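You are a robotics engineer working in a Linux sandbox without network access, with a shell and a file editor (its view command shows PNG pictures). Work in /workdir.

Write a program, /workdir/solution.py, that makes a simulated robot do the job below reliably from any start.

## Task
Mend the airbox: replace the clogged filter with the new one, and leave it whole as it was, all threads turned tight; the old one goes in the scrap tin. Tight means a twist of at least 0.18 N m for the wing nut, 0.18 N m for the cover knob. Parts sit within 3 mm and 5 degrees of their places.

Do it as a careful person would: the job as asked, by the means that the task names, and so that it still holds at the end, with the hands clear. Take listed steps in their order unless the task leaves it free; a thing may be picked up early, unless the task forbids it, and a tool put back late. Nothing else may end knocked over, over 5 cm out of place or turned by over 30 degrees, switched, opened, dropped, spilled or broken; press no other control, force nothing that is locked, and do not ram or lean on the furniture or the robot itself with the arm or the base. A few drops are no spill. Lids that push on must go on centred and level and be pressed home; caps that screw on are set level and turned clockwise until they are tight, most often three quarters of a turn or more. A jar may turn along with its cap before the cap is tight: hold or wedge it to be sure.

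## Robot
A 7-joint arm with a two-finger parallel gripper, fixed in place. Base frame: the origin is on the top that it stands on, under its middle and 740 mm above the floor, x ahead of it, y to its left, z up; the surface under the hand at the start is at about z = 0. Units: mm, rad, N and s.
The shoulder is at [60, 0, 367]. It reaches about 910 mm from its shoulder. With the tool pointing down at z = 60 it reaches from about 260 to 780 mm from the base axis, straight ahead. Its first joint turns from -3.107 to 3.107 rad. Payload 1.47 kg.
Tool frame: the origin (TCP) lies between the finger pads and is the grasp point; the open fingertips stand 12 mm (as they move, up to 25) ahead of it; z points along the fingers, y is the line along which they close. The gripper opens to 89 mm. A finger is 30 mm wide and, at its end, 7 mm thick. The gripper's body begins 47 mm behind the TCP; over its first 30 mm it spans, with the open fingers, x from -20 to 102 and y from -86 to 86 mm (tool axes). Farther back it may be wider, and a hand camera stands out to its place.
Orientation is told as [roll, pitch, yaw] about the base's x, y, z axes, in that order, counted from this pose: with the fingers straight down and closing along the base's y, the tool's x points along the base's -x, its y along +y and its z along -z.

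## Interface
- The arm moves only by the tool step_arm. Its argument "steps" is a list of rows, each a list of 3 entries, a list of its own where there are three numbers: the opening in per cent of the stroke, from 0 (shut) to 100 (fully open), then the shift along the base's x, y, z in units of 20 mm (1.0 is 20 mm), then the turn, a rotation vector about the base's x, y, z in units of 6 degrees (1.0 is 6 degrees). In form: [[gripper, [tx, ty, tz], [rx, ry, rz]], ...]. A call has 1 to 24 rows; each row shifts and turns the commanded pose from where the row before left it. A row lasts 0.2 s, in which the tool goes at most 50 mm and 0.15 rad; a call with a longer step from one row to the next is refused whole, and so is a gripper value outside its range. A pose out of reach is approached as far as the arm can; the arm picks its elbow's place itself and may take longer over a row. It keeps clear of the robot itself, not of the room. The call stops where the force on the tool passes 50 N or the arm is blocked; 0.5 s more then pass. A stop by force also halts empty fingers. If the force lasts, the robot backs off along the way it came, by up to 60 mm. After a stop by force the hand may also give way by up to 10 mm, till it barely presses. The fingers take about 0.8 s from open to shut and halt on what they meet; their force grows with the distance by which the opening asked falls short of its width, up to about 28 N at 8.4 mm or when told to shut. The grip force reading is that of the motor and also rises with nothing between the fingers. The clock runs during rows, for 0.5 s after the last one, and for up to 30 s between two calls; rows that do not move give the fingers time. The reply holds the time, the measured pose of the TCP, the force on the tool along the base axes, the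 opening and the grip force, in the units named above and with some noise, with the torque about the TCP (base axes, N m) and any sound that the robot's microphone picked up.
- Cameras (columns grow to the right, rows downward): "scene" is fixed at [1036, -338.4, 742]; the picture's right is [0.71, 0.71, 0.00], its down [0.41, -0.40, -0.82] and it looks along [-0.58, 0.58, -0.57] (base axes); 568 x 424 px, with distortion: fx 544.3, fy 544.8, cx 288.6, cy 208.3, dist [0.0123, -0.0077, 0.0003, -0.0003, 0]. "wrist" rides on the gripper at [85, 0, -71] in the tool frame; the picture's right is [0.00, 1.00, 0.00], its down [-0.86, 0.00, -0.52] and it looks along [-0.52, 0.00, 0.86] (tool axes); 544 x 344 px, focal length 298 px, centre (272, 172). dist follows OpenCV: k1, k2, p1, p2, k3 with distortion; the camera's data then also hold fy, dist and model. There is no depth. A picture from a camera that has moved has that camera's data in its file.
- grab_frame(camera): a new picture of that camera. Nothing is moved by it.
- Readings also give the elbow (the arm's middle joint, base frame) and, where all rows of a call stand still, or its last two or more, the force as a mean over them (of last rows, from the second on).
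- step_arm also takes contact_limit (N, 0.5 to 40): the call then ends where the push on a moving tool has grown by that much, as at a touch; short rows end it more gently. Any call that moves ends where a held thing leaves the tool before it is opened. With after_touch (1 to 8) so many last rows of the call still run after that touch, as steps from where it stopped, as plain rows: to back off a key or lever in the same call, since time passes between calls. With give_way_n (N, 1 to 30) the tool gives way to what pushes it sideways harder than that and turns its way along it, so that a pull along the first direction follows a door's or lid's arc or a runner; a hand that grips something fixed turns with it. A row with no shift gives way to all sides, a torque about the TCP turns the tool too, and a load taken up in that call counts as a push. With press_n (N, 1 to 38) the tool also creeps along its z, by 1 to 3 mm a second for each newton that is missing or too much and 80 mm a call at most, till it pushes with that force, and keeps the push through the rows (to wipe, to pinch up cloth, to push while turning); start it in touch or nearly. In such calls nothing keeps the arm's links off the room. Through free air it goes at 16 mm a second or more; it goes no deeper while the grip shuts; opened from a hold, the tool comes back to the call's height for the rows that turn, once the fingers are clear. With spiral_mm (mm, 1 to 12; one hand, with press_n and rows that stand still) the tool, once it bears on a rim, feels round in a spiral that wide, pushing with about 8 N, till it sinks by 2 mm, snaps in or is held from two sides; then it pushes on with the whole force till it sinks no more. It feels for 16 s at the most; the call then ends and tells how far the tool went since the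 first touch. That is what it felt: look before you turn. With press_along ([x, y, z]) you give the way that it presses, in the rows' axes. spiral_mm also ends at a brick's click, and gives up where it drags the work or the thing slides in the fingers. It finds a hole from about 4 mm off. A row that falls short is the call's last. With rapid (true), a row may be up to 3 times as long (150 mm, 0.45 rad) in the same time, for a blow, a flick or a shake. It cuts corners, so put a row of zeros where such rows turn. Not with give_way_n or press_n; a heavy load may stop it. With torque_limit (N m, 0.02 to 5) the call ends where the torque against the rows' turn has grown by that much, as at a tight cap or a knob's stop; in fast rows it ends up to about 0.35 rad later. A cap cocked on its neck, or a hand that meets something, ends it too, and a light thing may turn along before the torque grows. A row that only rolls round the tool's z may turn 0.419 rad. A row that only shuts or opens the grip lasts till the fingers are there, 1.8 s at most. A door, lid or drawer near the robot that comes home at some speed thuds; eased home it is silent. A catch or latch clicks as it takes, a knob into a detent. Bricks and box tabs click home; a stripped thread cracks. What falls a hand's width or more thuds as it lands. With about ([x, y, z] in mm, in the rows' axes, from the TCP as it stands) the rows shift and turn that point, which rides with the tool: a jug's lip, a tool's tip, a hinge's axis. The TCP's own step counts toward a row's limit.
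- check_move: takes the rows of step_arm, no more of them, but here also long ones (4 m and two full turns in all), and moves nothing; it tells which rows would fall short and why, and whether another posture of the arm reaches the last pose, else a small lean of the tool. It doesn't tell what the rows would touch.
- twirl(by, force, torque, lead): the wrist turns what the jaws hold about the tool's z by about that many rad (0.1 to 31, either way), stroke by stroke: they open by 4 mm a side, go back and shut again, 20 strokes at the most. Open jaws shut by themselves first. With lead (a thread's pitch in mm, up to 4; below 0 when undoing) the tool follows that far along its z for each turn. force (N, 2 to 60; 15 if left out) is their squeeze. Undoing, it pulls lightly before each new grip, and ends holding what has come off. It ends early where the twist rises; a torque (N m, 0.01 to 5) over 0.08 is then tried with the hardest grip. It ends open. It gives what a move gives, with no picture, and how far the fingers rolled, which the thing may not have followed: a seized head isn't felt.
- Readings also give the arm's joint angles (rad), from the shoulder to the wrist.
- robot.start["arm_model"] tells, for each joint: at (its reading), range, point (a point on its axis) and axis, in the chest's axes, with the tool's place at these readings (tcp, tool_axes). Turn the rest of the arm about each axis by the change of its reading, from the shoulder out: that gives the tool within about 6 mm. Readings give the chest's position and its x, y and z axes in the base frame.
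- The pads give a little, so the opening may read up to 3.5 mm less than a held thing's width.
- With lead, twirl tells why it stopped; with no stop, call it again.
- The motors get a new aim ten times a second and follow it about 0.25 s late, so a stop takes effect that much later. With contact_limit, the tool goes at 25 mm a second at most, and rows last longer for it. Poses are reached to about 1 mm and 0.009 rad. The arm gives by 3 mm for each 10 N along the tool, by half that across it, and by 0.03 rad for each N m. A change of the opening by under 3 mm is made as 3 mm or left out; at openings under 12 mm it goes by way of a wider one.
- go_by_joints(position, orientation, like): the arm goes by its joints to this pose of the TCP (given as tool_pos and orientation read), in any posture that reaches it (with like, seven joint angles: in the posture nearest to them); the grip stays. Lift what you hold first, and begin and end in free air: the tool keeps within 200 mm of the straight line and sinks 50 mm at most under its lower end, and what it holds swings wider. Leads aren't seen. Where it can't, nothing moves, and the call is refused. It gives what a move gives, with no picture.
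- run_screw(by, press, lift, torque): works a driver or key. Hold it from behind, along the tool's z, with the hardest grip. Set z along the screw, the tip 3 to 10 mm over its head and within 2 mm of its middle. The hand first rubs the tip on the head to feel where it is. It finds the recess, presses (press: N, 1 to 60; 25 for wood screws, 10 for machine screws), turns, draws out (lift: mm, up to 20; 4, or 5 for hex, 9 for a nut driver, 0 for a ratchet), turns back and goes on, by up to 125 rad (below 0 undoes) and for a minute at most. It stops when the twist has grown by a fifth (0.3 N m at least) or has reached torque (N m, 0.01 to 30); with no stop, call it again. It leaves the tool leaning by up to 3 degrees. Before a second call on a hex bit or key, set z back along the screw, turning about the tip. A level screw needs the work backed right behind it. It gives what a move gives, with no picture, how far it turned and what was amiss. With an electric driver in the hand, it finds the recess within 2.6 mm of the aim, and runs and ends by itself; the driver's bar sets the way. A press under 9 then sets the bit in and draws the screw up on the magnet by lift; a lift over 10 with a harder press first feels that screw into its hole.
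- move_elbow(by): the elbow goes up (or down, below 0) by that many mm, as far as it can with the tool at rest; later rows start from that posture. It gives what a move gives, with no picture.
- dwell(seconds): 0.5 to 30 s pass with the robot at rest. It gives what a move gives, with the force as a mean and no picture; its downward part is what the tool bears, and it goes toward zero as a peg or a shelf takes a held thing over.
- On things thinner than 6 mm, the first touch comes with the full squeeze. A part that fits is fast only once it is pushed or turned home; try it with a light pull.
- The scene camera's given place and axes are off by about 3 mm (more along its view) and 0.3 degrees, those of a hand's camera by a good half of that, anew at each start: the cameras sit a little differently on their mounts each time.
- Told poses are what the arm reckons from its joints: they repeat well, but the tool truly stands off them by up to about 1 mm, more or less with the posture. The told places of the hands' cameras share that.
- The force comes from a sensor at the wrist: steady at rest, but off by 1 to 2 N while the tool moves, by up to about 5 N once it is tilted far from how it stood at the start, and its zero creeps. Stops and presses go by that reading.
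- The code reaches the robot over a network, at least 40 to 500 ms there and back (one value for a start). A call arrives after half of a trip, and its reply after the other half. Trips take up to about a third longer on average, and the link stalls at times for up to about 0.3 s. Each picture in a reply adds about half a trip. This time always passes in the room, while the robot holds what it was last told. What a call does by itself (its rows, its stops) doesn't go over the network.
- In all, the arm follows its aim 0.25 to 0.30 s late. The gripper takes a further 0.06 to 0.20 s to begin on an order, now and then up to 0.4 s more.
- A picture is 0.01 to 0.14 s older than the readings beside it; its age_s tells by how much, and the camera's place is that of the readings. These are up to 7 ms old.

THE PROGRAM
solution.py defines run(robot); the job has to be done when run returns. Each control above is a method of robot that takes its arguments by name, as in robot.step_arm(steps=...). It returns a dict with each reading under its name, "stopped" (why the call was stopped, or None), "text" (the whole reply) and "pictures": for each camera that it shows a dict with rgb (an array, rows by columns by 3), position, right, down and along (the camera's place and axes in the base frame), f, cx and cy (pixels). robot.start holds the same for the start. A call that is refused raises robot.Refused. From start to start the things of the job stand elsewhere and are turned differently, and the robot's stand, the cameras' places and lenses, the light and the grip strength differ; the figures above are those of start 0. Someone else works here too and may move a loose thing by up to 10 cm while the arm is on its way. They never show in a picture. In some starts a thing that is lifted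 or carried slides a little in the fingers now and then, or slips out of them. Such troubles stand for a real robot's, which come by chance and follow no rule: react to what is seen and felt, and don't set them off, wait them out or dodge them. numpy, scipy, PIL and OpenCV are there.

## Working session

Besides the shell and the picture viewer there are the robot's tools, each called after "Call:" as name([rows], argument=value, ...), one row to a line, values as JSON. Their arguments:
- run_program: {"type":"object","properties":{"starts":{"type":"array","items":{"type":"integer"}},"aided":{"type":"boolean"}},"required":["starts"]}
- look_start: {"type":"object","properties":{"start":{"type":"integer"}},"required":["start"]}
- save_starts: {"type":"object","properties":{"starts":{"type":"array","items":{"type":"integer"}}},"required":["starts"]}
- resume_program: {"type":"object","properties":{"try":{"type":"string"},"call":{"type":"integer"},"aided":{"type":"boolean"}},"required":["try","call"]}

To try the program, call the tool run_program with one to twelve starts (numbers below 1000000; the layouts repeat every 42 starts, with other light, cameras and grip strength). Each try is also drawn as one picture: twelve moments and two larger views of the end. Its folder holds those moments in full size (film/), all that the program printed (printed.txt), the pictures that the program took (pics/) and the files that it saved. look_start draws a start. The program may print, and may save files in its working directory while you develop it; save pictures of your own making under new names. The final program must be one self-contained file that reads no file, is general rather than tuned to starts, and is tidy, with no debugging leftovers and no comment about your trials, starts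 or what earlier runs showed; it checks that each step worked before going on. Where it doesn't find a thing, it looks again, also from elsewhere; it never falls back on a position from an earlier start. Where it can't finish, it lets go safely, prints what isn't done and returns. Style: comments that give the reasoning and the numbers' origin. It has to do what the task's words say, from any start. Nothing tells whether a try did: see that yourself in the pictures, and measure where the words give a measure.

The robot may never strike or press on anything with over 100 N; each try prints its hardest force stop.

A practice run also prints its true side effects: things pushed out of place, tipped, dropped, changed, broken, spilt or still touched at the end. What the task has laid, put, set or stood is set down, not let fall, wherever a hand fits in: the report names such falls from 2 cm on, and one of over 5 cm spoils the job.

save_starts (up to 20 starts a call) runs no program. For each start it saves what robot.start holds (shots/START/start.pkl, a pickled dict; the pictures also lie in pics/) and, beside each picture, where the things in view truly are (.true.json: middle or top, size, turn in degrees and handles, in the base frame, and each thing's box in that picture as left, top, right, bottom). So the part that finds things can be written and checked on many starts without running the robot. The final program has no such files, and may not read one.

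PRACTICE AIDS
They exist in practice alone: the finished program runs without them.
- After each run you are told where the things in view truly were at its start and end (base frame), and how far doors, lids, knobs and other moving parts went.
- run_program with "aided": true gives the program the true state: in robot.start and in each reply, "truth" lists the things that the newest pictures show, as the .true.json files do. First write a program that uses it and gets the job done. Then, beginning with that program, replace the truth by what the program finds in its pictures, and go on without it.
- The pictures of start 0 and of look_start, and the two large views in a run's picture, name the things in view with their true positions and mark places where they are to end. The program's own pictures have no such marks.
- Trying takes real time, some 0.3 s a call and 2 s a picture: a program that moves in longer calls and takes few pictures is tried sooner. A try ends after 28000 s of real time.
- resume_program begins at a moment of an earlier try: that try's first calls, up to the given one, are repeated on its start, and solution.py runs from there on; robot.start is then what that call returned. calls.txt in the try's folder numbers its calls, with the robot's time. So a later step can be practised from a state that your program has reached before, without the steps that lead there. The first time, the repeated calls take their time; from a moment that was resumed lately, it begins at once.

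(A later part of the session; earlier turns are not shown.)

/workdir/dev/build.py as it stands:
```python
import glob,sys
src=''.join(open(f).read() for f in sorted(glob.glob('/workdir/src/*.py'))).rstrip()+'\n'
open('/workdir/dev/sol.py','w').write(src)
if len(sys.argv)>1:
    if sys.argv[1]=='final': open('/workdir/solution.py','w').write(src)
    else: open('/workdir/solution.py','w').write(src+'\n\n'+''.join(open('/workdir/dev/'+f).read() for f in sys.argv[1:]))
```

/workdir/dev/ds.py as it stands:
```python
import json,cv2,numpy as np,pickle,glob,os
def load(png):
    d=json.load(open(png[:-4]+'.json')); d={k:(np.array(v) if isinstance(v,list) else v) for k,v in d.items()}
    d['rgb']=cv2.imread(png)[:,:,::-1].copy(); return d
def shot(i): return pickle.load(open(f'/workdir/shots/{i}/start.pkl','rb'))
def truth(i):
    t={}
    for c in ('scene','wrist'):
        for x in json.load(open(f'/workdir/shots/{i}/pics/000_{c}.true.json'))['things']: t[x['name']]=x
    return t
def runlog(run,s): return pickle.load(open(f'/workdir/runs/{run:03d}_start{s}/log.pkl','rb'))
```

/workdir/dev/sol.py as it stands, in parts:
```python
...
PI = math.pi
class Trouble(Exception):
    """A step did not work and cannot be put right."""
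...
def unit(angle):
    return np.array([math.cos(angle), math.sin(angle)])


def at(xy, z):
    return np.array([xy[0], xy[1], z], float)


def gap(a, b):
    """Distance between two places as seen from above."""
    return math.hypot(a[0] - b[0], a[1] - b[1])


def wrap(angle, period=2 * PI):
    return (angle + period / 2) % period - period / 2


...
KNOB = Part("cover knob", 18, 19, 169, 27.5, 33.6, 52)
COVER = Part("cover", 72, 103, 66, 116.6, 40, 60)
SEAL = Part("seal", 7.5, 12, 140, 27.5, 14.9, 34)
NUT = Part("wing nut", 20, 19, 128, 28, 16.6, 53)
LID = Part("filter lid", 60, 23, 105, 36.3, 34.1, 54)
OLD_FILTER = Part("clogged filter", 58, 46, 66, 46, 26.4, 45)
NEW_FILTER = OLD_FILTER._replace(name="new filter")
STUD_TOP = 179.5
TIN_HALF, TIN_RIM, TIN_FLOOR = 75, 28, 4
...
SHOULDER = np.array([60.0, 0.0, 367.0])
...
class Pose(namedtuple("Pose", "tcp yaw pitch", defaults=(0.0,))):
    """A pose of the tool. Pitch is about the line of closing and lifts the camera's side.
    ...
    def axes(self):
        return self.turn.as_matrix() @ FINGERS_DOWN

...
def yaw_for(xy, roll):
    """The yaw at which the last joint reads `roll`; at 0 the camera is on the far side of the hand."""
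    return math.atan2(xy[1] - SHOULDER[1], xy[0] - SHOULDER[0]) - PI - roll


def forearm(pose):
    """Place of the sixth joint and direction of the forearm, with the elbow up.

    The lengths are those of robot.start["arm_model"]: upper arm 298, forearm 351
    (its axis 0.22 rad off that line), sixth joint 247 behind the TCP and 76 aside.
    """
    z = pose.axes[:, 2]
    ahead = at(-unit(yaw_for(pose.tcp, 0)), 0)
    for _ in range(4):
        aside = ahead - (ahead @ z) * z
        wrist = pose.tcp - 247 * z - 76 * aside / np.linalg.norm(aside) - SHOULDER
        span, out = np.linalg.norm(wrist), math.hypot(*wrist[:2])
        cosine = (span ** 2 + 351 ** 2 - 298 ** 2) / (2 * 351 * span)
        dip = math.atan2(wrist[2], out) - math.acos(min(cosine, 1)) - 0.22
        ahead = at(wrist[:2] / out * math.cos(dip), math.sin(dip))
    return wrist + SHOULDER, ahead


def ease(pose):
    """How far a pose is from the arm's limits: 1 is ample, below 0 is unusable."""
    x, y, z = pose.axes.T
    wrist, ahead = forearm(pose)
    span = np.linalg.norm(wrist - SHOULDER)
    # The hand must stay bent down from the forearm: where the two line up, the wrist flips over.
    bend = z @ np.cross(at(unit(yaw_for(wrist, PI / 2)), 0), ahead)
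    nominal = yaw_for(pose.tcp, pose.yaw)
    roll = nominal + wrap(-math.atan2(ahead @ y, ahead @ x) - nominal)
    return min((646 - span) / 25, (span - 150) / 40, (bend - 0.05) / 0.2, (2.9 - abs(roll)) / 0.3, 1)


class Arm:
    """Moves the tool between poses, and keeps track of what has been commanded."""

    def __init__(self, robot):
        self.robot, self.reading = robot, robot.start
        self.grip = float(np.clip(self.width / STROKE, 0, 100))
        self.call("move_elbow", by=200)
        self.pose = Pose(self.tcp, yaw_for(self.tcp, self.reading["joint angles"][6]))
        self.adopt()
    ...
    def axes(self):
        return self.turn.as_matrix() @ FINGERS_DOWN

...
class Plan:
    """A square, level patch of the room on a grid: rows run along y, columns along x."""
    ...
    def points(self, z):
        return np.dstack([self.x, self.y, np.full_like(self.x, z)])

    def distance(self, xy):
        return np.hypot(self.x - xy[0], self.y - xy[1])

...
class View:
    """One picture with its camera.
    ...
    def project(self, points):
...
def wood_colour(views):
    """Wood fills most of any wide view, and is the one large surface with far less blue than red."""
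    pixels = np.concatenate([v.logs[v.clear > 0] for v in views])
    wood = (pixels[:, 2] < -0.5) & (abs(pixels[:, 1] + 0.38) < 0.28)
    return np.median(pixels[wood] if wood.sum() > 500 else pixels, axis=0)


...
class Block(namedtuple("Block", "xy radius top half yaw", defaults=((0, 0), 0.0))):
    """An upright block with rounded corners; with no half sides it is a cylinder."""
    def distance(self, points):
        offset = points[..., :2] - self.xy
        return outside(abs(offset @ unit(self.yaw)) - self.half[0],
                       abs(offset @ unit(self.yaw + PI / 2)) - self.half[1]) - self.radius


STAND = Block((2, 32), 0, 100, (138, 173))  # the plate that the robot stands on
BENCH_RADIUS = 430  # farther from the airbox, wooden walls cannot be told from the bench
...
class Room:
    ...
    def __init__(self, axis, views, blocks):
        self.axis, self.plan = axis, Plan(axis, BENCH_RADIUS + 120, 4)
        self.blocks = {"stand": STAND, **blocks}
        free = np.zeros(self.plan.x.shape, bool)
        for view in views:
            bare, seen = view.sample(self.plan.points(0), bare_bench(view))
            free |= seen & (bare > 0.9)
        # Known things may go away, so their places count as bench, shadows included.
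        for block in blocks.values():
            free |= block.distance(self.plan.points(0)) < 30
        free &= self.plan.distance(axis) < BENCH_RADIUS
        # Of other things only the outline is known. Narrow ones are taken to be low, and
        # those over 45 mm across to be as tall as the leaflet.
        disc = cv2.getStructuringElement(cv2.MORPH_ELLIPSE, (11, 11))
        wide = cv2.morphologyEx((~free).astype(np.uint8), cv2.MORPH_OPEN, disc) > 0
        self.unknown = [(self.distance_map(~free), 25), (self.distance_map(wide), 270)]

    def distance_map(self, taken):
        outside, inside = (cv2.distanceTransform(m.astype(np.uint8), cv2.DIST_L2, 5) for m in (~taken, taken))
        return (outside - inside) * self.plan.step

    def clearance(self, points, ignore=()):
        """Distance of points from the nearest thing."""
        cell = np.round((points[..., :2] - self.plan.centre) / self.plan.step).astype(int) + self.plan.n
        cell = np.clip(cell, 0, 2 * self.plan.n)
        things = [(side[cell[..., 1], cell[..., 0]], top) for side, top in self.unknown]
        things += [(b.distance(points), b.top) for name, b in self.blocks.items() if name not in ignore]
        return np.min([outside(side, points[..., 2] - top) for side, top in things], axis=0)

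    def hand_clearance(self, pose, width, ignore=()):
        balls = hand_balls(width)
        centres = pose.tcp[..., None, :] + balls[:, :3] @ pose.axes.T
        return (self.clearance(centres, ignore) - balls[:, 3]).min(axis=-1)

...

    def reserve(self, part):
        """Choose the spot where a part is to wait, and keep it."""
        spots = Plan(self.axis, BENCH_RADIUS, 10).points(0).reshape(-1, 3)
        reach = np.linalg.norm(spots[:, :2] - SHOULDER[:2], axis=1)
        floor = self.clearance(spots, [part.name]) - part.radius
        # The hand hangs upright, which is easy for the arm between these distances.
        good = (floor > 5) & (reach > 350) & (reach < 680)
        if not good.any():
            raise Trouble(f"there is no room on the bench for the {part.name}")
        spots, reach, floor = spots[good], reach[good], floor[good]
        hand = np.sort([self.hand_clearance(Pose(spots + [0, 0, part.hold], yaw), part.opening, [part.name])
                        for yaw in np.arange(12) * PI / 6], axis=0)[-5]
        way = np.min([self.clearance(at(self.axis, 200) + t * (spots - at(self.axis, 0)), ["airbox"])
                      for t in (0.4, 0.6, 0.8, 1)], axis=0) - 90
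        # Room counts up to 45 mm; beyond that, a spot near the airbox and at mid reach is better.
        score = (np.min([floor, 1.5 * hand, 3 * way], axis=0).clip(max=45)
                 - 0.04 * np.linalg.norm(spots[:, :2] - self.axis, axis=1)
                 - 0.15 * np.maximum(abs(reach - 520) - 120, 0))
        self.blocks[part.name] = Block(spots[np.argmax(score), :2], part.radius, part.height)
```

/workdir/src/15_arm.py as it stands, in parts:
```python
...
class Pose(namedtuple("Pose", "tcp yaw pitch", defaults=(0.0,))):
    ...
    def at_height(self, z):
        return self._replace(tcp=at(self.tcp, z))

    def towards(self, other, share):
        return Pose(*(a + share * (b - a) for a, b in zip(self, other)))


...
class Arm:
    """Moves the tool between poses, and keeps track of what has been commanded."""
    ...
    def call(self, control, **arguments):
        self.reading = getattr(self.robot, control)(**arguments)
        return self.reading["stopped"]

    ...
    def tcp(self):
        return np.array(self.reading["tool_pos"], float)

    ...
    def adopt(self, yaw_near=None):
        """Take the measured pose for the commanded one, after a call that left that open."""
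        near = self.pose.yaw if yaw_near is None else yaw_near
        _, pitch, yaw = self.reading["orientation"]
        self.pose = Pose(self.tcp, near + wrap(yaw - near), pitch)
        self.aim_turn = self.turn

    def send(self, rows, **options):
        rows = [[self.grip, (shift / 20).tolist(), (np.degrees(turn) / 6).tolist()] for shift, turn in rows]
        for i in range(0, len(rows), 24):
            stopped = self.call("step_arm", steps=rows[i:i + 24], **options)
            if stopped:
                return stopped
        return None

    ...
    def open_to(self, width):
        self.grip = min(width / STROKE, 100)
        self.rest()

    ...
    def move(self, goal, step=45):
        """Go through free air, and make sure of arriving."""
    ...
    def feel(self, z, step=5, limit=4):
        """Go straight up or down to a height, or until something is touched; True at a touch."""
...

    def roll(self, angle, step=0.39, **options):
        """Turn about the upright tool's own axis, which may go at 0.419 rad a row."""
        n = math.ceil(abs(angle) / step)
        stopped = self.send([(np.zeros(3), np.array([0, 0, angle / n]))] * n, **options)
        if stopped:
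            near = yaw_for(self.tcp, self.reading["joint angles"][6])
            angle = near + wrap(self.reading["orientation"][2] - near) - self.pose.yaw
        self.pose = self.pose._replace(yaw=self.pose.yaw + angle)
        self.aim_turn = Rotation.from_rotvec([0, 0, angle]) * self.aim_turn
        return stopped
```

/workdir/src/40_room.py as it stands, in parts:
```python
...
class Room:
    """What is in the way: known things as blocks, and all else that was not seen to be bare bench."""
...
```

View /tmp/m.png

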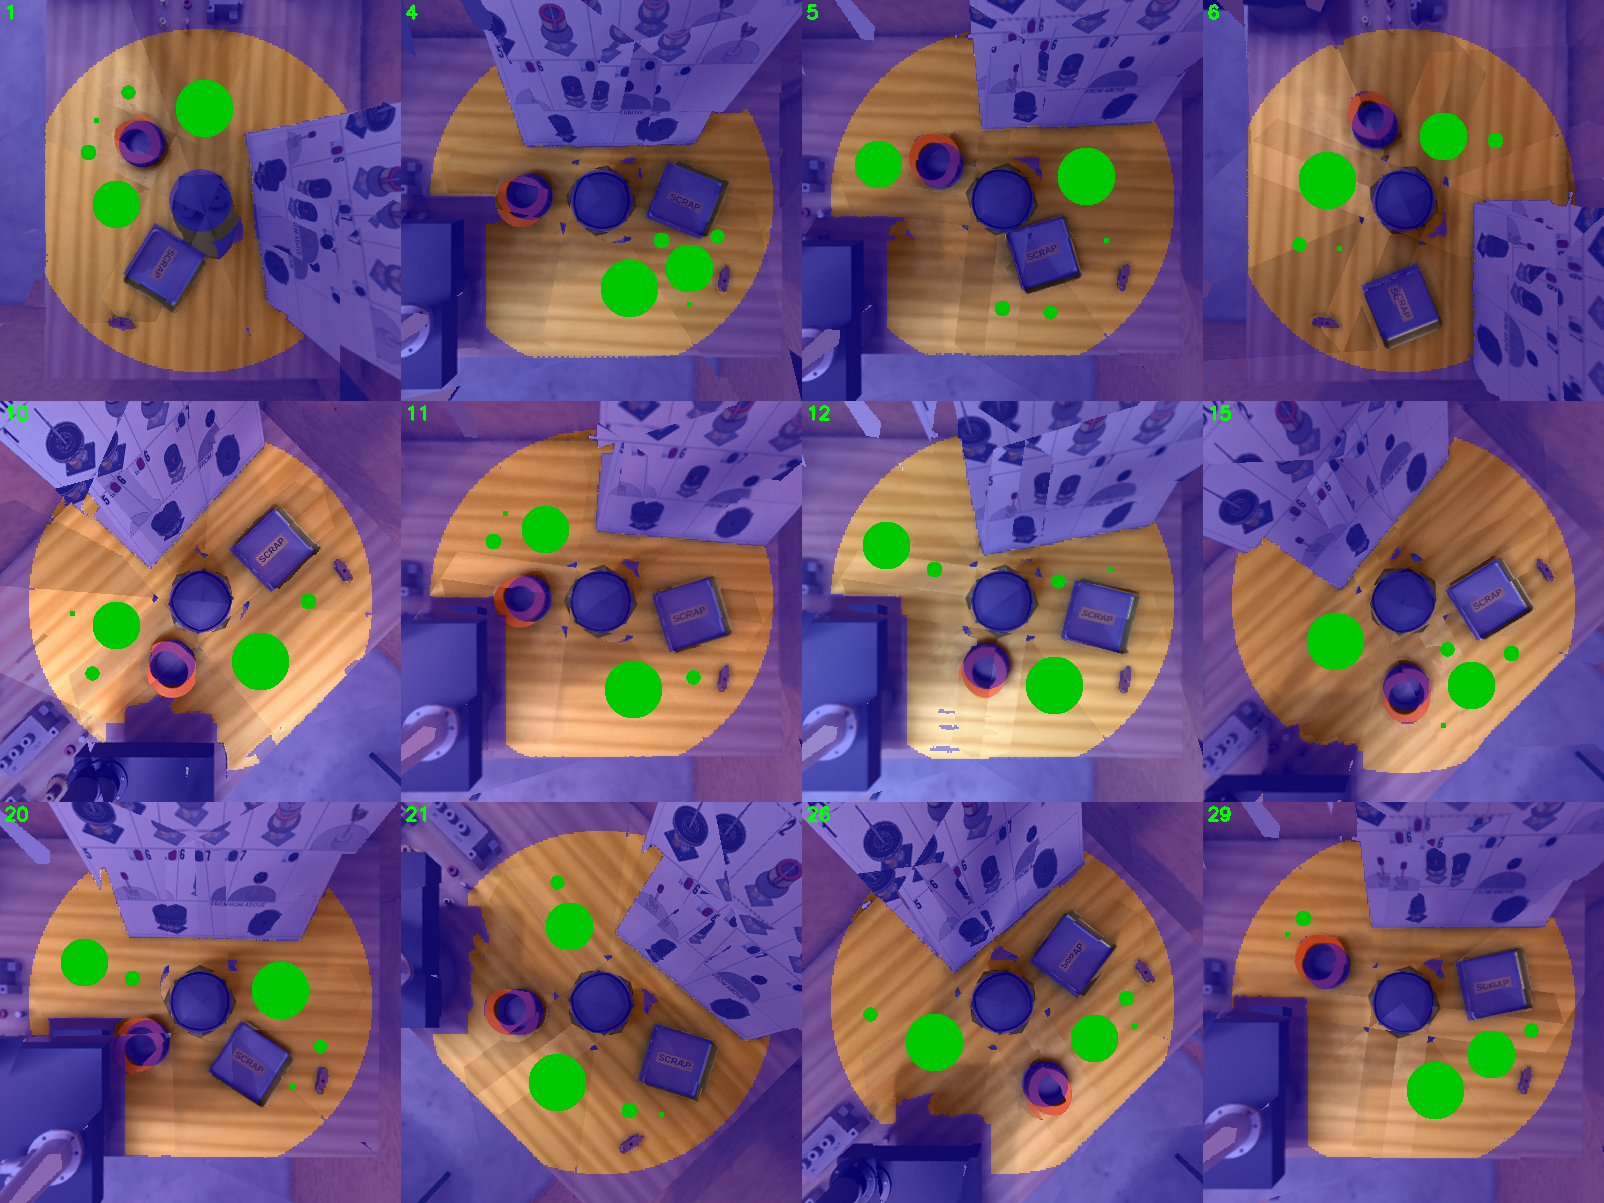

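```bash
cd /workdir && python3 - <<'E'
p='src/15_arm.py'; s=open(p).read()
i=s.index('def forearm(pose):'); j=s.index('class Arm:')
s=s[:i]+'''def forearm(pose):
    """With the elbow up: the sixth joint's place, the forearm's direction, and the sine of the wrist's bend.

    The lengths are those of robot.start["arm_model"]: upper arm 298, forearm 351
    (its axis 0.22 rad off that line), sixth joint 247 behind the TCP and 76 aside.
    """
    z = pose.axes[:, 2]
    ahead, bend = at(-unit(yaw_for(pose.tcp, 0)), 0), 1
    for _ in range(4):
        aside = ahead - (ahead @ z) * z
        wrist = pose.tcp - 247 * z - math.copysign(76, bend) * aside / np.linalg.norm(aside) - SHOULDER
        span, out = np.linalg.norm(wrist), math.hypot(*wrist[:2])
        cosine = (span ** 2 + 351 ** 2 - 298 ** 2) / (2 * 351 * span)
        dip = math.atan2(wrist[2], out) - math.acos(min(cosine, 1)) - 0.22
        ahead = at(wrist[:2] / out * math.cos(dip), math.sin(dip))
        bend = z @ at(wrist[:2] / out * math.sin(dip), -math.cos(dip))
    return wrist + SHOULDER, ahead, bend


def ease(pose):
    """How far a pose is from the arm's limits: 1 is ample, below 0 is unusable."""
    x, y, _ = pose.axes.T
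    wrist, ahead, bend = forearm(pose)
    span = np.linalg.norm(wrist - SHOULDER)
    nominal = yaw_for(pose.tcp, pose.yaw)
    roll = nominal + wrap(-math.atan2(ahead @ y, ahead @ x) - nominal)
    # The hand must stay bent down from the forearm: where the two line up, the wrist flips over.
    return min((646 - span) / 25, (span - 150) / 40, (bend - 0.05) / 0.2, (2.9 - abs(roll)) / 0.3, 1)


'''+s[j:]
open(p,'w').write(s)
p='src/40_room.py'; s=open(p).read()
s=s.replace("wrist, ahead = forearm(pose)","wrist, ahead, _ = forearm(pose)")
i=s.index("        free &= self.plan.distance(axis)"); j=s.index("    def distance_map")
s=s[:i]+'''        far = self.plan.distance(axis) > BENCH_RADIUS
        # Of other things only the outline is known. Narrow ones are taken to be low, and those
        # over 45 mm across to be as tall as the leaflet, but for the stand's deep shadow.
        other = ~free & ~far & (STAND.distance(self.plan.points(0)) > 75)
        disc = cv2.getStructuringElement(cv2.MORPH_ELLIPSE, (11, 11))
        wide = cv2.morphologyEx(other.astype(np.uint8), cv2.MORPH_OPEN, disc) > 0
        self.unknown = [(self.distance_map(~free), 25), (self.distance_map(wide | far), 270)]

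'''+s[j:]
i=s.index("    def reserve")
s=s[:i]+'''    def reserve(self, part):
        """Choose the spot where a part is to wait, and keep it."""
        spots = Plan(self.axis, BENCH_RADIUS, 10).points(0).reshape(-1, 3)
        floor = self.clearance(spots, [part.name]) - part.radius
        spots, floor = spots[floor > 5], floor[floor > 5]
        hand = np.sort([self.hand_clearance(Pose(spots + [0, 0, part.hold], yaw), part.opening, [part.name])
                        for yaw in np.arange(12) * PI / 6], axis=0)[-5]
        # On the way there the hand, 90 mm to a side, must pass the leaflet.
        way = np.min([self.clearance(at(self.axis, 200) + t * (spots - at(self.axis, 0)), ["airbox"])
                      for t in (0.4, 0.6, 0.8, 1)], axis=0) - 90
        radii = np.arange(250, 801, 10)
        easy = [min(ease(Pose(at(SHOULDER[:2] + [r, 0], z + part.hold), -PI)) for z in (0, STUD_TOP + 15))
                for r in radii]
        easy = np.interp(np.linalg.norm(spots[:, :2] - SHOULDER[:2], axis=1), radii, easy, -1, -1)
        room = np.min([floor, 1.5 * hand, 3 * way, 90 * easy - 15], axis=0)
        if not (room > 0).any():
            raise Trouble(f"there is no room on the bench for the {part.name}")
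        # Room counts up to 45 mm; beyond that, a short way is better.
        score = room.clip(max=45) - 0.04 * np.linalg.norm(spots[:, :2] - self.axis, axis=1)
        self.blocks[part.name] = Block(spots[np.argmax(score), :2], part.radius, part.height)


'''
open(p,'w').write(s)
E
python3 dev/build.py && python3 dev/t_occ.py && python3 - <<'E'
import sys; sys.path.insert(0,'/workdir/dev')
from sol import *
from ds import *
np.set_printoptions(precision=1,suppress=True,linewidth=200)
for pitch in (0,-0.42,0.44,0.6):
  for r in (180,250,330,400,520,670,750,815):
    print(pitch,r,np.array([ease(Pose(np.array([60+r,0,50.]),yaw_for([60+r,0],q),pitch)) for q in np.arange(0,2.9,0.4)]))
ims=[]
for s,i in((20,1),(20,2),(11,2),(10,1)):
    l=runlog(19,s)[i]; v=View(l['pic']); im=l['pic']['rgb'][:,:,::-1].copy()
    for z in (100,70):
        u,w=v.project(np.array([[x,y,z] for x,y in((-136,-141),(140,-141),(140,205),(-136,205))],float))
        cv2.polylines(im,[np.c_[u,w].round().astype(np.int32)],True,(0,255,0) if z==100 else (255,0,0),1)
    ims.append(im)
m=cv2.imread('/tmp/m.png'); m=cv2.resize(m,(1088,816),interpolation=cv2.INTER_AREA)
cv2.imwrite('/tmp/m.png',np.vstack([m,np.hstack(ims[:2]),np.hstack(ims[2:])]))
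E
```

```text
1 0.5 [(49, 466), (45, 640), (48, 543), (53, 451), (49, 685)]
4 0.5 [(46, 323), (44, 513), (46, 473), (26, 659), (36, 621)]
5 0.5 [(48, 297), (45, 672), (50, 667), (61, 510), (60, 400)]
6 0.6 [(46, 481), (44, 495), (47, 687), (66, 650), (52, 588)]
10 0.5 [(47, 383), (48, 480), (56, 568), (56, 531), (49, 399)]
11 0.5 [(46, 302), (47, 456), (42, 481), (53, 403), (42, 551)]
12 0.5 [(45, 450), (49, 381), (34, 697), (52, 362), (31, 543)]
15 0.6 [(47, 480), (24, 510), (62, 651), (24, 411), (40, 544)]
20 0.5 [(46, 568), (53, 391), (32, 597), (30, 380), (40, 506)]
21 0.5 [(46, 331), (50, 395), (50, 507), (56, 529), (50, 595)]
26 0.5 [(47, 413), (33, 539), (44, 667), (33, 474), (94, 527)]
29 0.5 [(46, 274), (48, 486), (56, 442), (50, 625), (37, 455)]
0 180 [ -1.3  -2.1  -1.3  -1.3  -1.3  -1.3  -1.3 -10.1]
0 250 [ -0.8  -0.5  -0.5  -0.5  -0.5  -0.5  -0.5 -10.1]
0 330 [0.3 0.3 0.3 0.3 0.3 0.3 0.3 0.3]
0 400 [0.9 0.9 0.9 0.9 0.9 0.9 0.9 0.3]
0 520 [1.  1.  1.  1.  1.  1.  1.  0.3]
0 670 [1.  1.  1.  1.  1.  1.  1.  0.3]
0 750 [-1.3 -1.3 -1.3 -1.3 -1.3 -1.3 -1.3 -1.3]
0 815 [-3.9 -3.9 -3.9 -3.9 -3.9 -3.9 -3.9 -3.9]
-0.42 180 [ 1.   1.   1.   0.9  0.1 -1.1 -7.9 -4.9]
-0.42 250 [ 1.   1.   1.   1.   0.5 -0.5 -2.5 -9.9]
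-0.42 330 [ 1.   1.   1.   1.   0.9 -0.2 -1.7 -3.2]
-0.42 400 [ 1.   1.   1.   1.   1.   0.3 -0.8 -2.4]
-0.42 520 [ 1.   1.   1.   1.   1.   1.   0.1 -0.6]
-0.42 670 [-2.3 -2.  -1.2  0.1  1.   1.   1.   0.7]
-0.42 750 [-5.5 -5.2 -4.3 -3.  -1.5 -0.   1.   1. ]
-0.42 815 [-8.1 -7.8 -6.9 -5.6 -4.1 -2.6 -1.4 -0.6]
0.44 180 [-5.2 -5.  -2.9 -4.  -0.7 -0.6 -0.6 -0.7]
0.44 250 [-4.7 -4.1 -3.2  0.  -0.  -0.1 -0.2 -0.5]
0.44 330 [-3.8 -3.1 -1.8 -0.1  0.7  0.4  0.1 -0.4]
0.44 400 [-3.  -2.3 -0.6  0.4  1.   0.8  0.3 -0.3]
0.44 520 [-1.7 -0.6  0.1  1.   1.   1.   0.7 -0.1]
0.44 670 [ 0.1  0.7  1.   1.   1.  -0.2 -1.5 -2.3]
0.44 750 [ 1.   1.   1.  -0.2 -1.8 -3.4 -4.7 -5.5]
0.44 815 [-0.3 -0.6 -1.4 -2.8 -4.3 -5.9 -7.2 -8.1]
0.6 180 [-3.9 -5.1 -2.  -2.3 -0.8 -0.6 -0.6 -0.7]
0.6 250 [-5.2 -4.5 -2.1 -0.6 -0.3 -0.2 -0.3 -0.6]
0.6 330 [-4.8 -3.9 -2.2  0.1  0.3  0.2 -0.  -0.4]
0.6 400 [-4.2 -3.3 -1.2  0.4  0.8  0.6  0.2 -0.3]
0.6 520 [-3.  -2.1 -0.4  1.   1.   1.   0.6 -0.1]
0.6 670 [-1.3 -0.3  0.8  1.   0.9 -1.1 -2.8 -3.9]
0.6 750 [-0.2  0.7  1.  -0.1 -2.1 -4.2 -5.9 -7. ]
0.6 815 [ 0.5  0.2 -0.9 -2.6 -4.7 -6.8 -8.5 -9.6]
```

View /tmp/m.png

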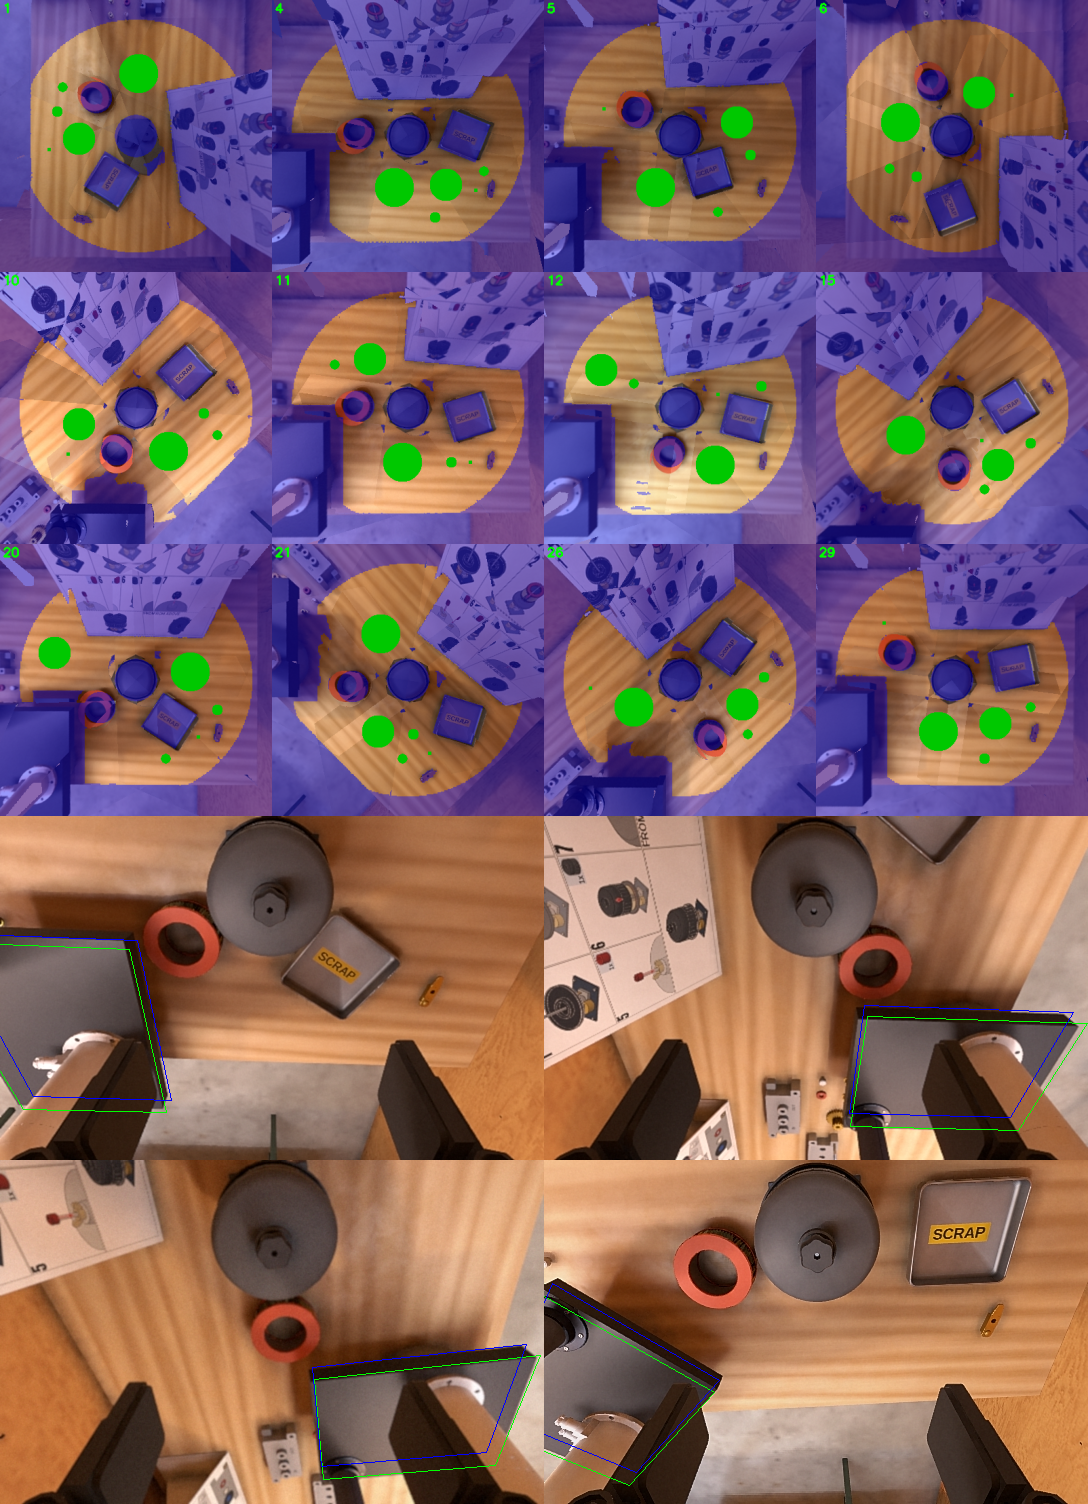

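```bash
cd /workdir && sed -i 's/^STAND = Block((2, 32), 0, 100, (138, 173)).*/STAND = Block((0, 40), 0, 100, (140, 185))  # the plate that the robot stands on, taken generously/' src/40_room.py && cat > src/60_job.py <<'E'
# ---------------------------------------------------------------- the job

TRAVEL_Z = 240  # empty fingers pass 25 mm over the closed airbox
THREAD_START = {KNOB: 175, NUT: 135.5}  # height of the underside where the thread takes
# A stroke brings the same shape back between the fingers: five of six lobes, or the other wing.
STROKE_ANGLE = {KNOB: 5 * PI / 3, NUT: PI}
LEAD = 1 / (2 * PI)  # mm for each rad
TIGHT = 0.3  # N m: the 0.18 asked, and more than the 0.08 by which a reading scatters


class Job:
    def __init__(self, robot):
        self.robot, self.arm = robot, Arm(robot)
        self.axis = self.room = None
        self.wings = 0.0
        self.heading = {}

    # ---- moving about

    def travel(self, pose, z=TRAVEL_Z):
        """Go up, and across until over a pose."""
        arm = self.arm
        if arm.pose.tcp[2] < z - 2:
            arm.move(arm.pose.at_height(z))
        arm.move(pose.at_height(z))
        arm.tidy_elbow()

    def best_pose(self, poses, width, ignore, top=TRAVEL_Z):
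        """The pose with most room, also for the way down to it; of equals, the least turn from here."""
        def score(pose):
            merit = min(self.room.merit(p, width, ignore) for p in (pose, pose.at_height(top)))
            return merit - 2 * abs(pose.yaw - self.arm.pose.yaw)
        return max(poses, key=score)

    def upright(self, xy, z, yaw=0.0, period=PI / 12):
        """All upright poses at a place whose yaw is `yaw` and a whole number of periods."""
        middle = yaw_for(xy, 0)
        first = middle + wrap(yaw - middle, period)
        count = int(PI / period) + 1
        return [Pose(at(xy, z), first + k * period) for k in range(-count, count + 1)
                if abs(first + k * period - middle) < 2.8]

    def grasp(self, part, pose):
        """From over a part, go down and close on it; True if it is held."""
        arm = self.arm
        arm.open_to(part.opening)
        arm.move(pose.at_height(pose.tcp[2] + 32), step=30)
        if arm.feel(pose.tcp[2]):
            return False
        arm.open_to(0)
        return abs(arm.width - part.width) < 2.5

    def release(self, part):
        self.arm.open_to(part.opening)
        self.arm.move(self.arm.pose.at_height(self.arm.pose.tcp[2] + 35), step=20)

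    def lift(self, part, z):
        """Draw a part straight up, stopping if it catches."""
        if self.arm.feel(z, limit=12):
            raise Trouble(f"the {part.name} catches on something")

    def set_down(self, part, floor):
        """Lower the held part until it stands; False if it meets something well above the floor."""
        arm = self.arm
        rest = floor + part.hold
        arm.move(arm.pose.at_height(min(rest + 55, arm.pose.tcp[2])), step=30)
        return not arm.feel(rest + 8) and arm.feel(rest - 6, step=1.5, limit=3)

    # ---- threads

    def unscrew(self, part, yaw, period):
        """Turn a part off the stud, stroke by stroke; ends with it held."""
        arm, stroke = self.arm, STROKE_ANGLE[part]
        pose = min(self.upright(self.axis, part.seat + part.hold, yaw, period),
                   key=lambda p: abs(yaw_for(self.axis, p.yaw) - stroke / 2))
        self.travel(pose)
        arm.open_to(part.opening)
        arm.move(pose.at_height(pose.tcp[2] + 32), step=30)
        if arm.feel(pose.tcp[2]):
            raise Trouble(f"the fingers do not pass over the {part.name}")
        for n in range(round(12 * 2 * PI / stroke)):
            idle = arm.force()
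            arm.open_to(0)
            arm.roll(stroke)
            # Drawn up by 2.5 mm, a part that is still on its thread pulls back with 3 N or more.
            arm.nudge(2.5)
            if idle[2] - arm.force()[2] < 1.5 and not arm.feel(arm.pose.tcp[2] + 5, step=1.5):
                return
            arm.open_to(part.opening)
            arm.roll(-stroke)
            arm.move(pose.at_height(part.hold + min(part.seat + (n + 1) * stroke * LEAD, THREAD_START[part])))
        raise Trouble(f"the {part.name} does not come off")

    def screw_on(self, part):
        """Turn the held part, which rests on the start of its thread, until it is tight."""
        arm, stroke = self.arm, STROKE_ANGLE[part]
        pose = arm.pose._replace(tcp=at(self.axis, 0))
        for n in range(round(12 * 2 * PI / stroke)):
            end = pose.yaw - stroke
            while arm.pose.yaw > end + 0.02:
                if arm.roll(end - arm.pose.yaw, torque_limit=0.22) and self.tighten():
                    return
            arm.open_to(part.opening)
            arm.roll(pose.yaw - arm.pose.yaw)
            arm.move(pose.at_height(part.hold + max(THREAD_START[part] - (n + 1) * stroke * LEAD, part.seat)))
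            arm.open_to(0)
        raise Trouble(f"the {part.name} does not get tight")

    def tighten(self):
        """After a stop by torque, go on in steps of about 0.06 N m; True once two readings show it tight."""
        count = 0
        for _ in range(6):
            count = count + 1 if self.arm.reading["wrist_torque"][2] > TIGHT else 0
            if count == 2:
                return True
            self.arm.roll(-0.05)
        return False

    # ---- the parts on the stud

    def take_off(self, part):
        arm = self.arm
        if part is SEAL:
            self.wings = self.look_at_wings()
        if part in THREAD_START:
            self.unscrew(part, *((self.wings, PI) if part is NUT else (0, PI / 12)))
        else:
            # The seal sits between the nut's wings, so the fingers go either side of those.
            poses = self.upright(self.axis, part.seat + part.hold, *((self.wings, PI) if part is SEAL else ()))
            pose = self.best_pose(poses, part.opening, ["airbox"])
            self.travel(pose)
            if not self.grasp(part, pose):
                raise Trouble(f"the {part.name} is not on the airbox")
            self.heading[part] = -pose.yaw
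        self.lift(part, STUD_TOP + 12 + part.hold)

    def park(self, part):
        arm = self.arm
        pose = self.best_pose(self.upright(self.room.blocks[part.name].xy, part.hold), part.opening, [part.name])
        self.travel(pose, arm.pose.tcp[2])
        if not self.set_down(part, 0):
            raise Trouble(f"the {part.name} cannot be set down")
        self.heading[part] = self.heading.get(part, 0) + pose.yaw
        self.release(part)

    def fetch(self, part):
        arm = self.arm
        xy, wings = self.sight(part)
        pose = self.best_pose(self.upright(xy, part.hold, *((wings, PI) if part is NUT else ())), part.opening, [part.name])
        arm.move(pose.at_height(arm.pose.tcp[2]))
        if not self.grasp(part, pose):
            raise Trouble(f"the {part.name} was missed")
        self.heading[part] -= pose.yaw
        del self.room.blocks[part.name]
        arm.move(pose.at_height(STUD_TOP + 12 + part.hold), step=30)

    def slide_on(self, part, rest):
        """Lower the held part along the stud until its underside is at `rest`."""
        arm = self.arm
        for _ in range(4):
            if not arm.feel(rest + part.hold + 5, step=3):
                arm.feel(rest + part.hold - 4, step=1.5, limit=3)
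            if arm.tcp[2] < rest + part.hold + 1.5:
                return
            arm.spiral()
            if arm.tcp[2] < rest + part.hold + 1.0:
                return
        raise Trouble(f"the {part.name} does not go on")

    def put_on(self, part):
        arm, z = self.arm, part.seat + part.hold
        if part in THREAD_START:
            pose = Pose(at(self.axis, z), yaw_for(self.axis, -STROKE_ANGLE[part] / 2))
        elif part is SEAL:
            pose = self.best_pose(self.upright(self.axis, z, self.wings, PI), part.opening, ["airbox"])
        else:
            pose = min(self.upright(self.axis, z, period=0.02), key=lambda p: abs(wrap(p.yaw + self.heading[part])))
        self.travel(pose, arm.pose.tcp[2])
        self.slide_on(part, THREAD_START.get(part, part.seat))
        if part in THREAD_START:
            self.screw_on(part)
        if part is NUT:
            self.wings = arm.pose.yaw
        self.release(part)

    # ---- the filters

    @staticmethod
    def on_wall(xy, floor, yaw, side, pitch):
        """The pose that has a filter's wall between the pads, their patch of contact at its mid line."""
        offset = 9.5 * math.sin(pitch) * unit(yaw) + side * 43.3 * unit(yaw + PI / 2)
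        return Pose(at(xy + offset, floor + OLD_FILTER.hold), yaw, pitch)

    def plan_filter(self, source, target, grips, yaw=None):
        """Choose the grip and the yaws for taking a filter from one (xy, floor, name) to another."""
        top = STUD_TOP + 12 + OLD_FILTER.hold

        def options(place, grip, yaws):
            xy, floor, name = place
            poses = [self.on_wall(xy, floor, y, *grip) for y in yaws or yaw_for(xy, np.arange(-2.7, 2.8, 0.3))]
            merits = [min(self.room.merit(p, OLD_FILTER.opening, [name]) for p in (pose, pose.at_height(top)))
                      for pose in poses]
            return list(zip(merits, poses))

        plans = [(min(m, n) + 0.05 * (m + n) - 2 * abs(a.yaw - b.yaw) - 10 * abs(grip[1]), grip, a, b)
                 for grip in grips for firsts, lasts in [(options(source, grip, yaw), options(target, grip, None))]
                 for m, a in firsts for n, b in lasts]
        for _, grip, a, b in sorted(plans, key=lambda plan: -plan[0])[:200]:
            if all(ease(a.towards(b, t).at_height(top)) > 0 for t in np.linspace(0, 1, 9)):
                return grip, a, b
        raise Trouble("no way is found to carry the filter")

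    def scrap_old_filter(self):
        arm, part = self.arm, OLD_FILTER
        tin = self.sight_tin()
        grips = [(side, pitch) for side in (-1, 1) for pitch in (-0.42, 0.44, 0.6)]
        grip, a, b = self.plan_filter((self.axis, part.seat, "airbox"), (tin.xy, TIN_FLOOR, "tin"), grips)
        self.travel(a)
        if not self.grasp(part, a):
            raise Trouble("the old filter was missed")
        self.lift(part, STUD_TOP + 12 + part.hold)
        # Set 5 mm off the middle, so that the outer finger has room inside the tin.
        b = b._replace(tcp=b.tcp - at(5 * grip[0] * unit(b.yaw + PI / 2), 0))
        self.travel(b, arm.pose.tcp[2])
        if not self.set_down(part, TIN_FLOOR):
            raise Trouble("the old filter does not go into the tin")
        self.release(part._replace(opening=35))
        self.room.blocks["tin"] = tin._replace(top=TIN_FLOOR + part.height)
        self.travel(a)

    def fit_new_filter(self):
        arm, part = self.arm, NEW_FILTER
        xy, _ = self.sight(part)
        grips = [(side, pitch) for side in (-1, 1) for pitch in (-0.42, 0.44)]
        grip, a, b = self.plan_filter((xy, 0, part.name), (self.axis, part.seat, "airbox"), grips)
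        self.travel(a)
        if not self.grasp(part, a):
            raise Trouble("the new filter was missed")
        del self.room.blocks[part.name]
        arm.move(a.at_height(STUD_TOP + 12 + part.hold), step=30)
        self.travel(b, arm.pose.tcp[2])
        self.slide_on(part, part.seat)
        self.release(part)

    def run(self):
        self.survey()
        stack = (KNOB, COVER, SEAL, NUT, LID)
        for part in (COVER, LID, NUT, KNOB, SEAL):
            self.room.reserve(part)
        for part in stack:
            self.take_off(part)
            self.park(part)
        self.scrap_old_filter()
        self.fit_new_filter()
        for part in reversed(stack):
            self.fetch(part)
            self.put_on(part)
        self.travel(self.arm.pose, 300)


E
python3 - <<'E'
p='/workdir/src/15_arm.py'; s=open(p).read()
s=s.replace('''    def roll(self, angle''','''    def nudge(self, rise):
        self.send([(at((0, 0), rise / 2), np.zeros(3))] * 2 + [(np.zeros(3), np.zeros(3))] * 2)
        self.pose = self.pose.at_height(self.pose.tcp[2] + rise)

    def force(self):
        return np.array(self.reading.get("mean force", self.reading["contact_force"]), float)

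    def spiral(self):
        """Let a part that bears on a rim feel its way in."""
        self.rest(2, press_n=8, spiral_mm=4, press_along=[0, 0, -1])
        self.adopt()

    def tidy_elbow(self):
        """Rolling the wrist lets the elbow wander aside; bring it back up."""
        if abs(self.reading["joint angles"][2]) > 0.45:
            self.call("move_elbow", by=200)

    def roll(self, angle''')
open(p,'w').write(s)
E
cat > dev/x_log.py <<'E'
# ======== development logger
import pickle,traceback,functools
LOG=[]; TXT=open('log.txt','w'); DEPTH=[0]
def say(*a): print(*a,file=TXT,flush=True)
def short(r):
    skip=('clock','elbow','chest position','chest axes','joints allow','contact_force' if 'mean force' in r else 'zzz')
    t=' | '.join(l for l in r['text'].split('\n') if not l.startswith(skip))
    for a,b in (('contact_force','F'),('wrist_torque','T'),('orientation','o'),('tool_pos','p'),('mean force','mF'),('grip_force','g'),('width','w'),('joint angles','q'),(', ',','),(': ',':'),(' | ',' ')): t=t.replace(a,b)
    return t.replace("the force on the tool changed by as much as was asked; the commanded pose now lies on the row's line,as far along as the tool got",'TOUCH')
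NCALL=[0]
_call=Arm.call
def _logged(self,control,**k):
    st=_call(self,control,**k); NCALL[0]+=1
    rows=k.get('steps'); d=''
    if rows: d=f"n{len(rows)} g{rows[0][0]:.0f} d{np.round(20*np.sum([r[1] for r in rows],0),1).tolist()} r{np.round(np.radians(6*np.sum([r[2] for r in rows],0)),2).tolist()}".replace(' ','',0).replace(', ',',')
    say(f"  #{NCALL[0]} {self.reading['clock']:.0f}",control[:4],d,','.join(f'{a[:6]}={b}' for a,b in k.items() if a!='steps'),short(self.reading))
    return st
Arm.call=_logged
def snap(job,tag,cam='wrist',rest=True):
    arm=job.arm
    if rest: arm.rest(1)
    r=job.robot.grab_frame(camera=cam); NCALL[0]+=1
    e=dict(tag=tag,pic=r['pictures'][cam],tcp=arm.tcp,axes=arm.axes,width=arm.width,truth=r.get('truth',[]),clock=arm.reading['clock'],call=NCALL[0],cam=cam)
    LOG.append(e); return e
def traced(cls,*names):
    for n in names:
        def deco(f,n=n):
            @functools.wraps(f)
            def g(self,*a,**k):
                say('>'*(DEPTH[0]+1),n,*[x.name for x in a if isinstance(x,Part)],f'#{NCALL[0]}'); DEPTH[0]+=1
                try: return f(self,*a,**k)
                finally: DEPTH[0]-=1
            return g
        setattr(cls,n,deco(getattr(cls,n)))
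E
cat > dev/x_aided.py <<'E'
TN={'cover knob':'cover knob','cover':'airbox cover','seal':'seal','wing nut':'wing nut','filter lid':'filter lid','new filter':'new filter','clogged filter':'clogged filter'}
SEEN={}
def note(e):
    for x in e['truth']:
        c=x.get('centre') or x.get('top'); old=SEEN.get(x['name'])
        SEEN[x['name']]=x
    return e
def tr(name):
    m=[k for k in SEEN if k==TN.get(name,name)] or [k for k in SEEN if name.split()[-1] in k]
    return SEEN[m[0]]
def show(e,*names):
    for x in e['truth']:
        if any(n.split()[-1] in x['name'] for n in names) and 'centre' in x:
            say('   TRUTH',e['tag'],x['name'],x['centre'],'yaw',x['yaw'],'tilt',x['tilt'],'in tool',np.round((np.array(x['centre'])-e['tcp'])@e['axes'],1).tolist())
class Aided(Job):
    def survey(self):
        arm=self.arm
        note(self.robot.start); t=np.array(tr('cover')['centre'][:2])
        d=t-SHOULDER[:2]; r=np.linalg.norm(d); c=SHOULDER[:2]+d*min(1,600/r)
        sgn=np.sign(arm.reading['joint angles'][6]); arm.open_to(89)
        arm.move(Pose(at(c,400),yaw_for(c,sgn*0.75*PI))); V=[]
        for i in range(4):
            if i: arm.roll(sgn*PI/2)
            e=note(snap(self,'high')); V.append(View(e['pic'],hand=(e['tcp'],e['axes'],e['width'])))
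        arm.tidy_elbow()
        arm.move(arm.pose._replace(tcp=at(t,290))); arm.move(arm.pose.at_height(235))
        for i in range(4):
            if i: arm.roll(-sgn*PI/2)
            note(snap(self,'near'))
        w=wood_colour(V)
        for v in V: v.wood=w
        self.axis=t; tin=tr('air scrap')
        self.room=Room(t,V,{'airbox':Block(t,78,188),'new filter':Block(np.array(tr('new filter')['centre'][:2]),58,46),'tin':Block(np.array(tin['top'][:2]),0,28,(75,75),np.radians(tin['yaw']))})
    def look_at_wings(self):
        self.arm.open_to(89)
        self.travel(self.best_pose(self.upright(self.axis,TRAVEL_Z),89,['airbox']))
        self.arm.move(self.arm.pose.at_height(212))
        e=note(snap(self,'wings')); say('names',[x['name'] for x in e['truth']]); show(e,'nut','seal')
        return np.radians(tr('wing nut')['yaw'])
    def sight(self,part):
        arm=self.arm; xy=self.room.blocks[part.name].xy
        for i in range(3):
            z=part.height+70
            if part is NEW_FILTER:
                poses=[Pose(at(xy,z+40),yaw_for(xy,q),p) for q in np.arange(-2.4,2.5,0.4) for p in (0,-0.3)]
            else: poses=self.upright(xy,z)
            pose=self.best_pose(poses,89,[part.name])
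            arm.grip=100
            if i==0: self.travel(pose)
            arm.move(pose); e=note(snap(self,'look '+part.name)); show(e,part.name)
            x=tr(part.name); new=np.array(x['centre'][:2]); moved=gap(new,xy); xy=new
            if moved>8: print('MOVED',part.name,round(moved),'t',e['clock'])
            else: break
        self.room.blocks[part.name]=self.room.blocks[part.name]._replace(xy=xy)
        return xy,np.radians(x['yaw'])
    def sight_tin(self):
        arm=self.arm; b=self.room.blocks['tin']; arm.grip=100
        self.travel(self.best_pose(self.upright(self.axis,TRAVEL_Z),89,['airbox']))
        e=note(snap(self,'bare filter'))
        d=b.xy-self.axis; yaw=math.atan2(d[1],d[0]); c=self.axis+0.4*d
        c=SHOULDER[:2]+(c-SHOULDER[:2])*min(1,670/gap(c,SHOULDER))
        pose=min(self.upright(c,260),key=lambda p:abs(wrap(p.yaw-yaw)))
        self.travel(pose,260); note(snap(self,'look tin')); tin=tr('air scrap')
        if gap(tin['top'],b.xy)>5: print('MOVED tin',round(gap(tin['top'],b.xy)))
        self.room.blocks['tin']=b._replace(xy=np.array(tin['top'][:2]),yaw=np.radians(tin['yaw']))
        return self.room.blocks['tin']
    def grasp(self,part,pose):
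        ok=super().grasp(part,pose); show(note(snap(self,'grasped '+part.name,rest=False)),part.name); return ok
    def lift(self,part,z):
        super().lift(part,z); show(note(snap(self,'lifted '+part.name)),part.name)
    def set_down(self,part,floor):
        show(note(snap(self,'carried '+part.name)),part.name)
        return super().set_down(part,floor)
    def slide_on(self,part,rest):
        show(note(snap(self,'over stud '+part.name)),part.name)
        return super().slide_on(part,rest)
    def release(self,part):
        super().release(part); show(note(snap(self,'released '+part.name)),part.name)
traced(Aided,'survey','take_off','park','fetch','put_on','scrap_old_filter','fit_new_filter','slide_on','screw_on','unscrew','tighten','set_down','sight')
def run(robot):
    job=Aided(robot)
    try: job.run(); print('DONE')
    except Exception as ex:
        say(traceback.format_exc()); print('FAIL',repr(ex),[f.name for f in traceback.extract_tb(ex.__traceback__)][2:],'#',NCALL[0])
        try: show(snap(job,'fail'),*TN); show(snap(job,'fail','scene'),*TN)
        except Exception: pass
    pickle.dump(LOG,open('log.pkl','wb'))
E
python3 dev/build.py x_log.py x_aided.py; grep -h -o '"name": "[a-z ]*"' runs/*/pics/*.json 2>/dev/null | sort | uniq -c | head; grep -h ' T ' runs/01[2-7]*/printed.txt | awk '{print $2,$3}' | sort | uniq -c | head -12
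```

```text
      1 46.0 2.0
      3 airbox cover
      4 cover knob
      5 filter lid
      3 new filter
      3 stud seal
     11 wing nut
```

Create /workdir/dev/README:
```python
x_log.py   logger overlay (log.txt per run folder, LOG -> log.pkl), x_aided.py truth-driven Job subclass
build: python3 dev/build.py x_log.py x_aided.py
```

```text
New file created successfully at /workdir/dev/README
```

```bash
cd /workdir && sed -i "s/'seal':'seal'/'seal':'stud seal'/" dev/x_aided.py && python3 dev/build.py x_log.py x_aided.py
```

```text
(no output)
```

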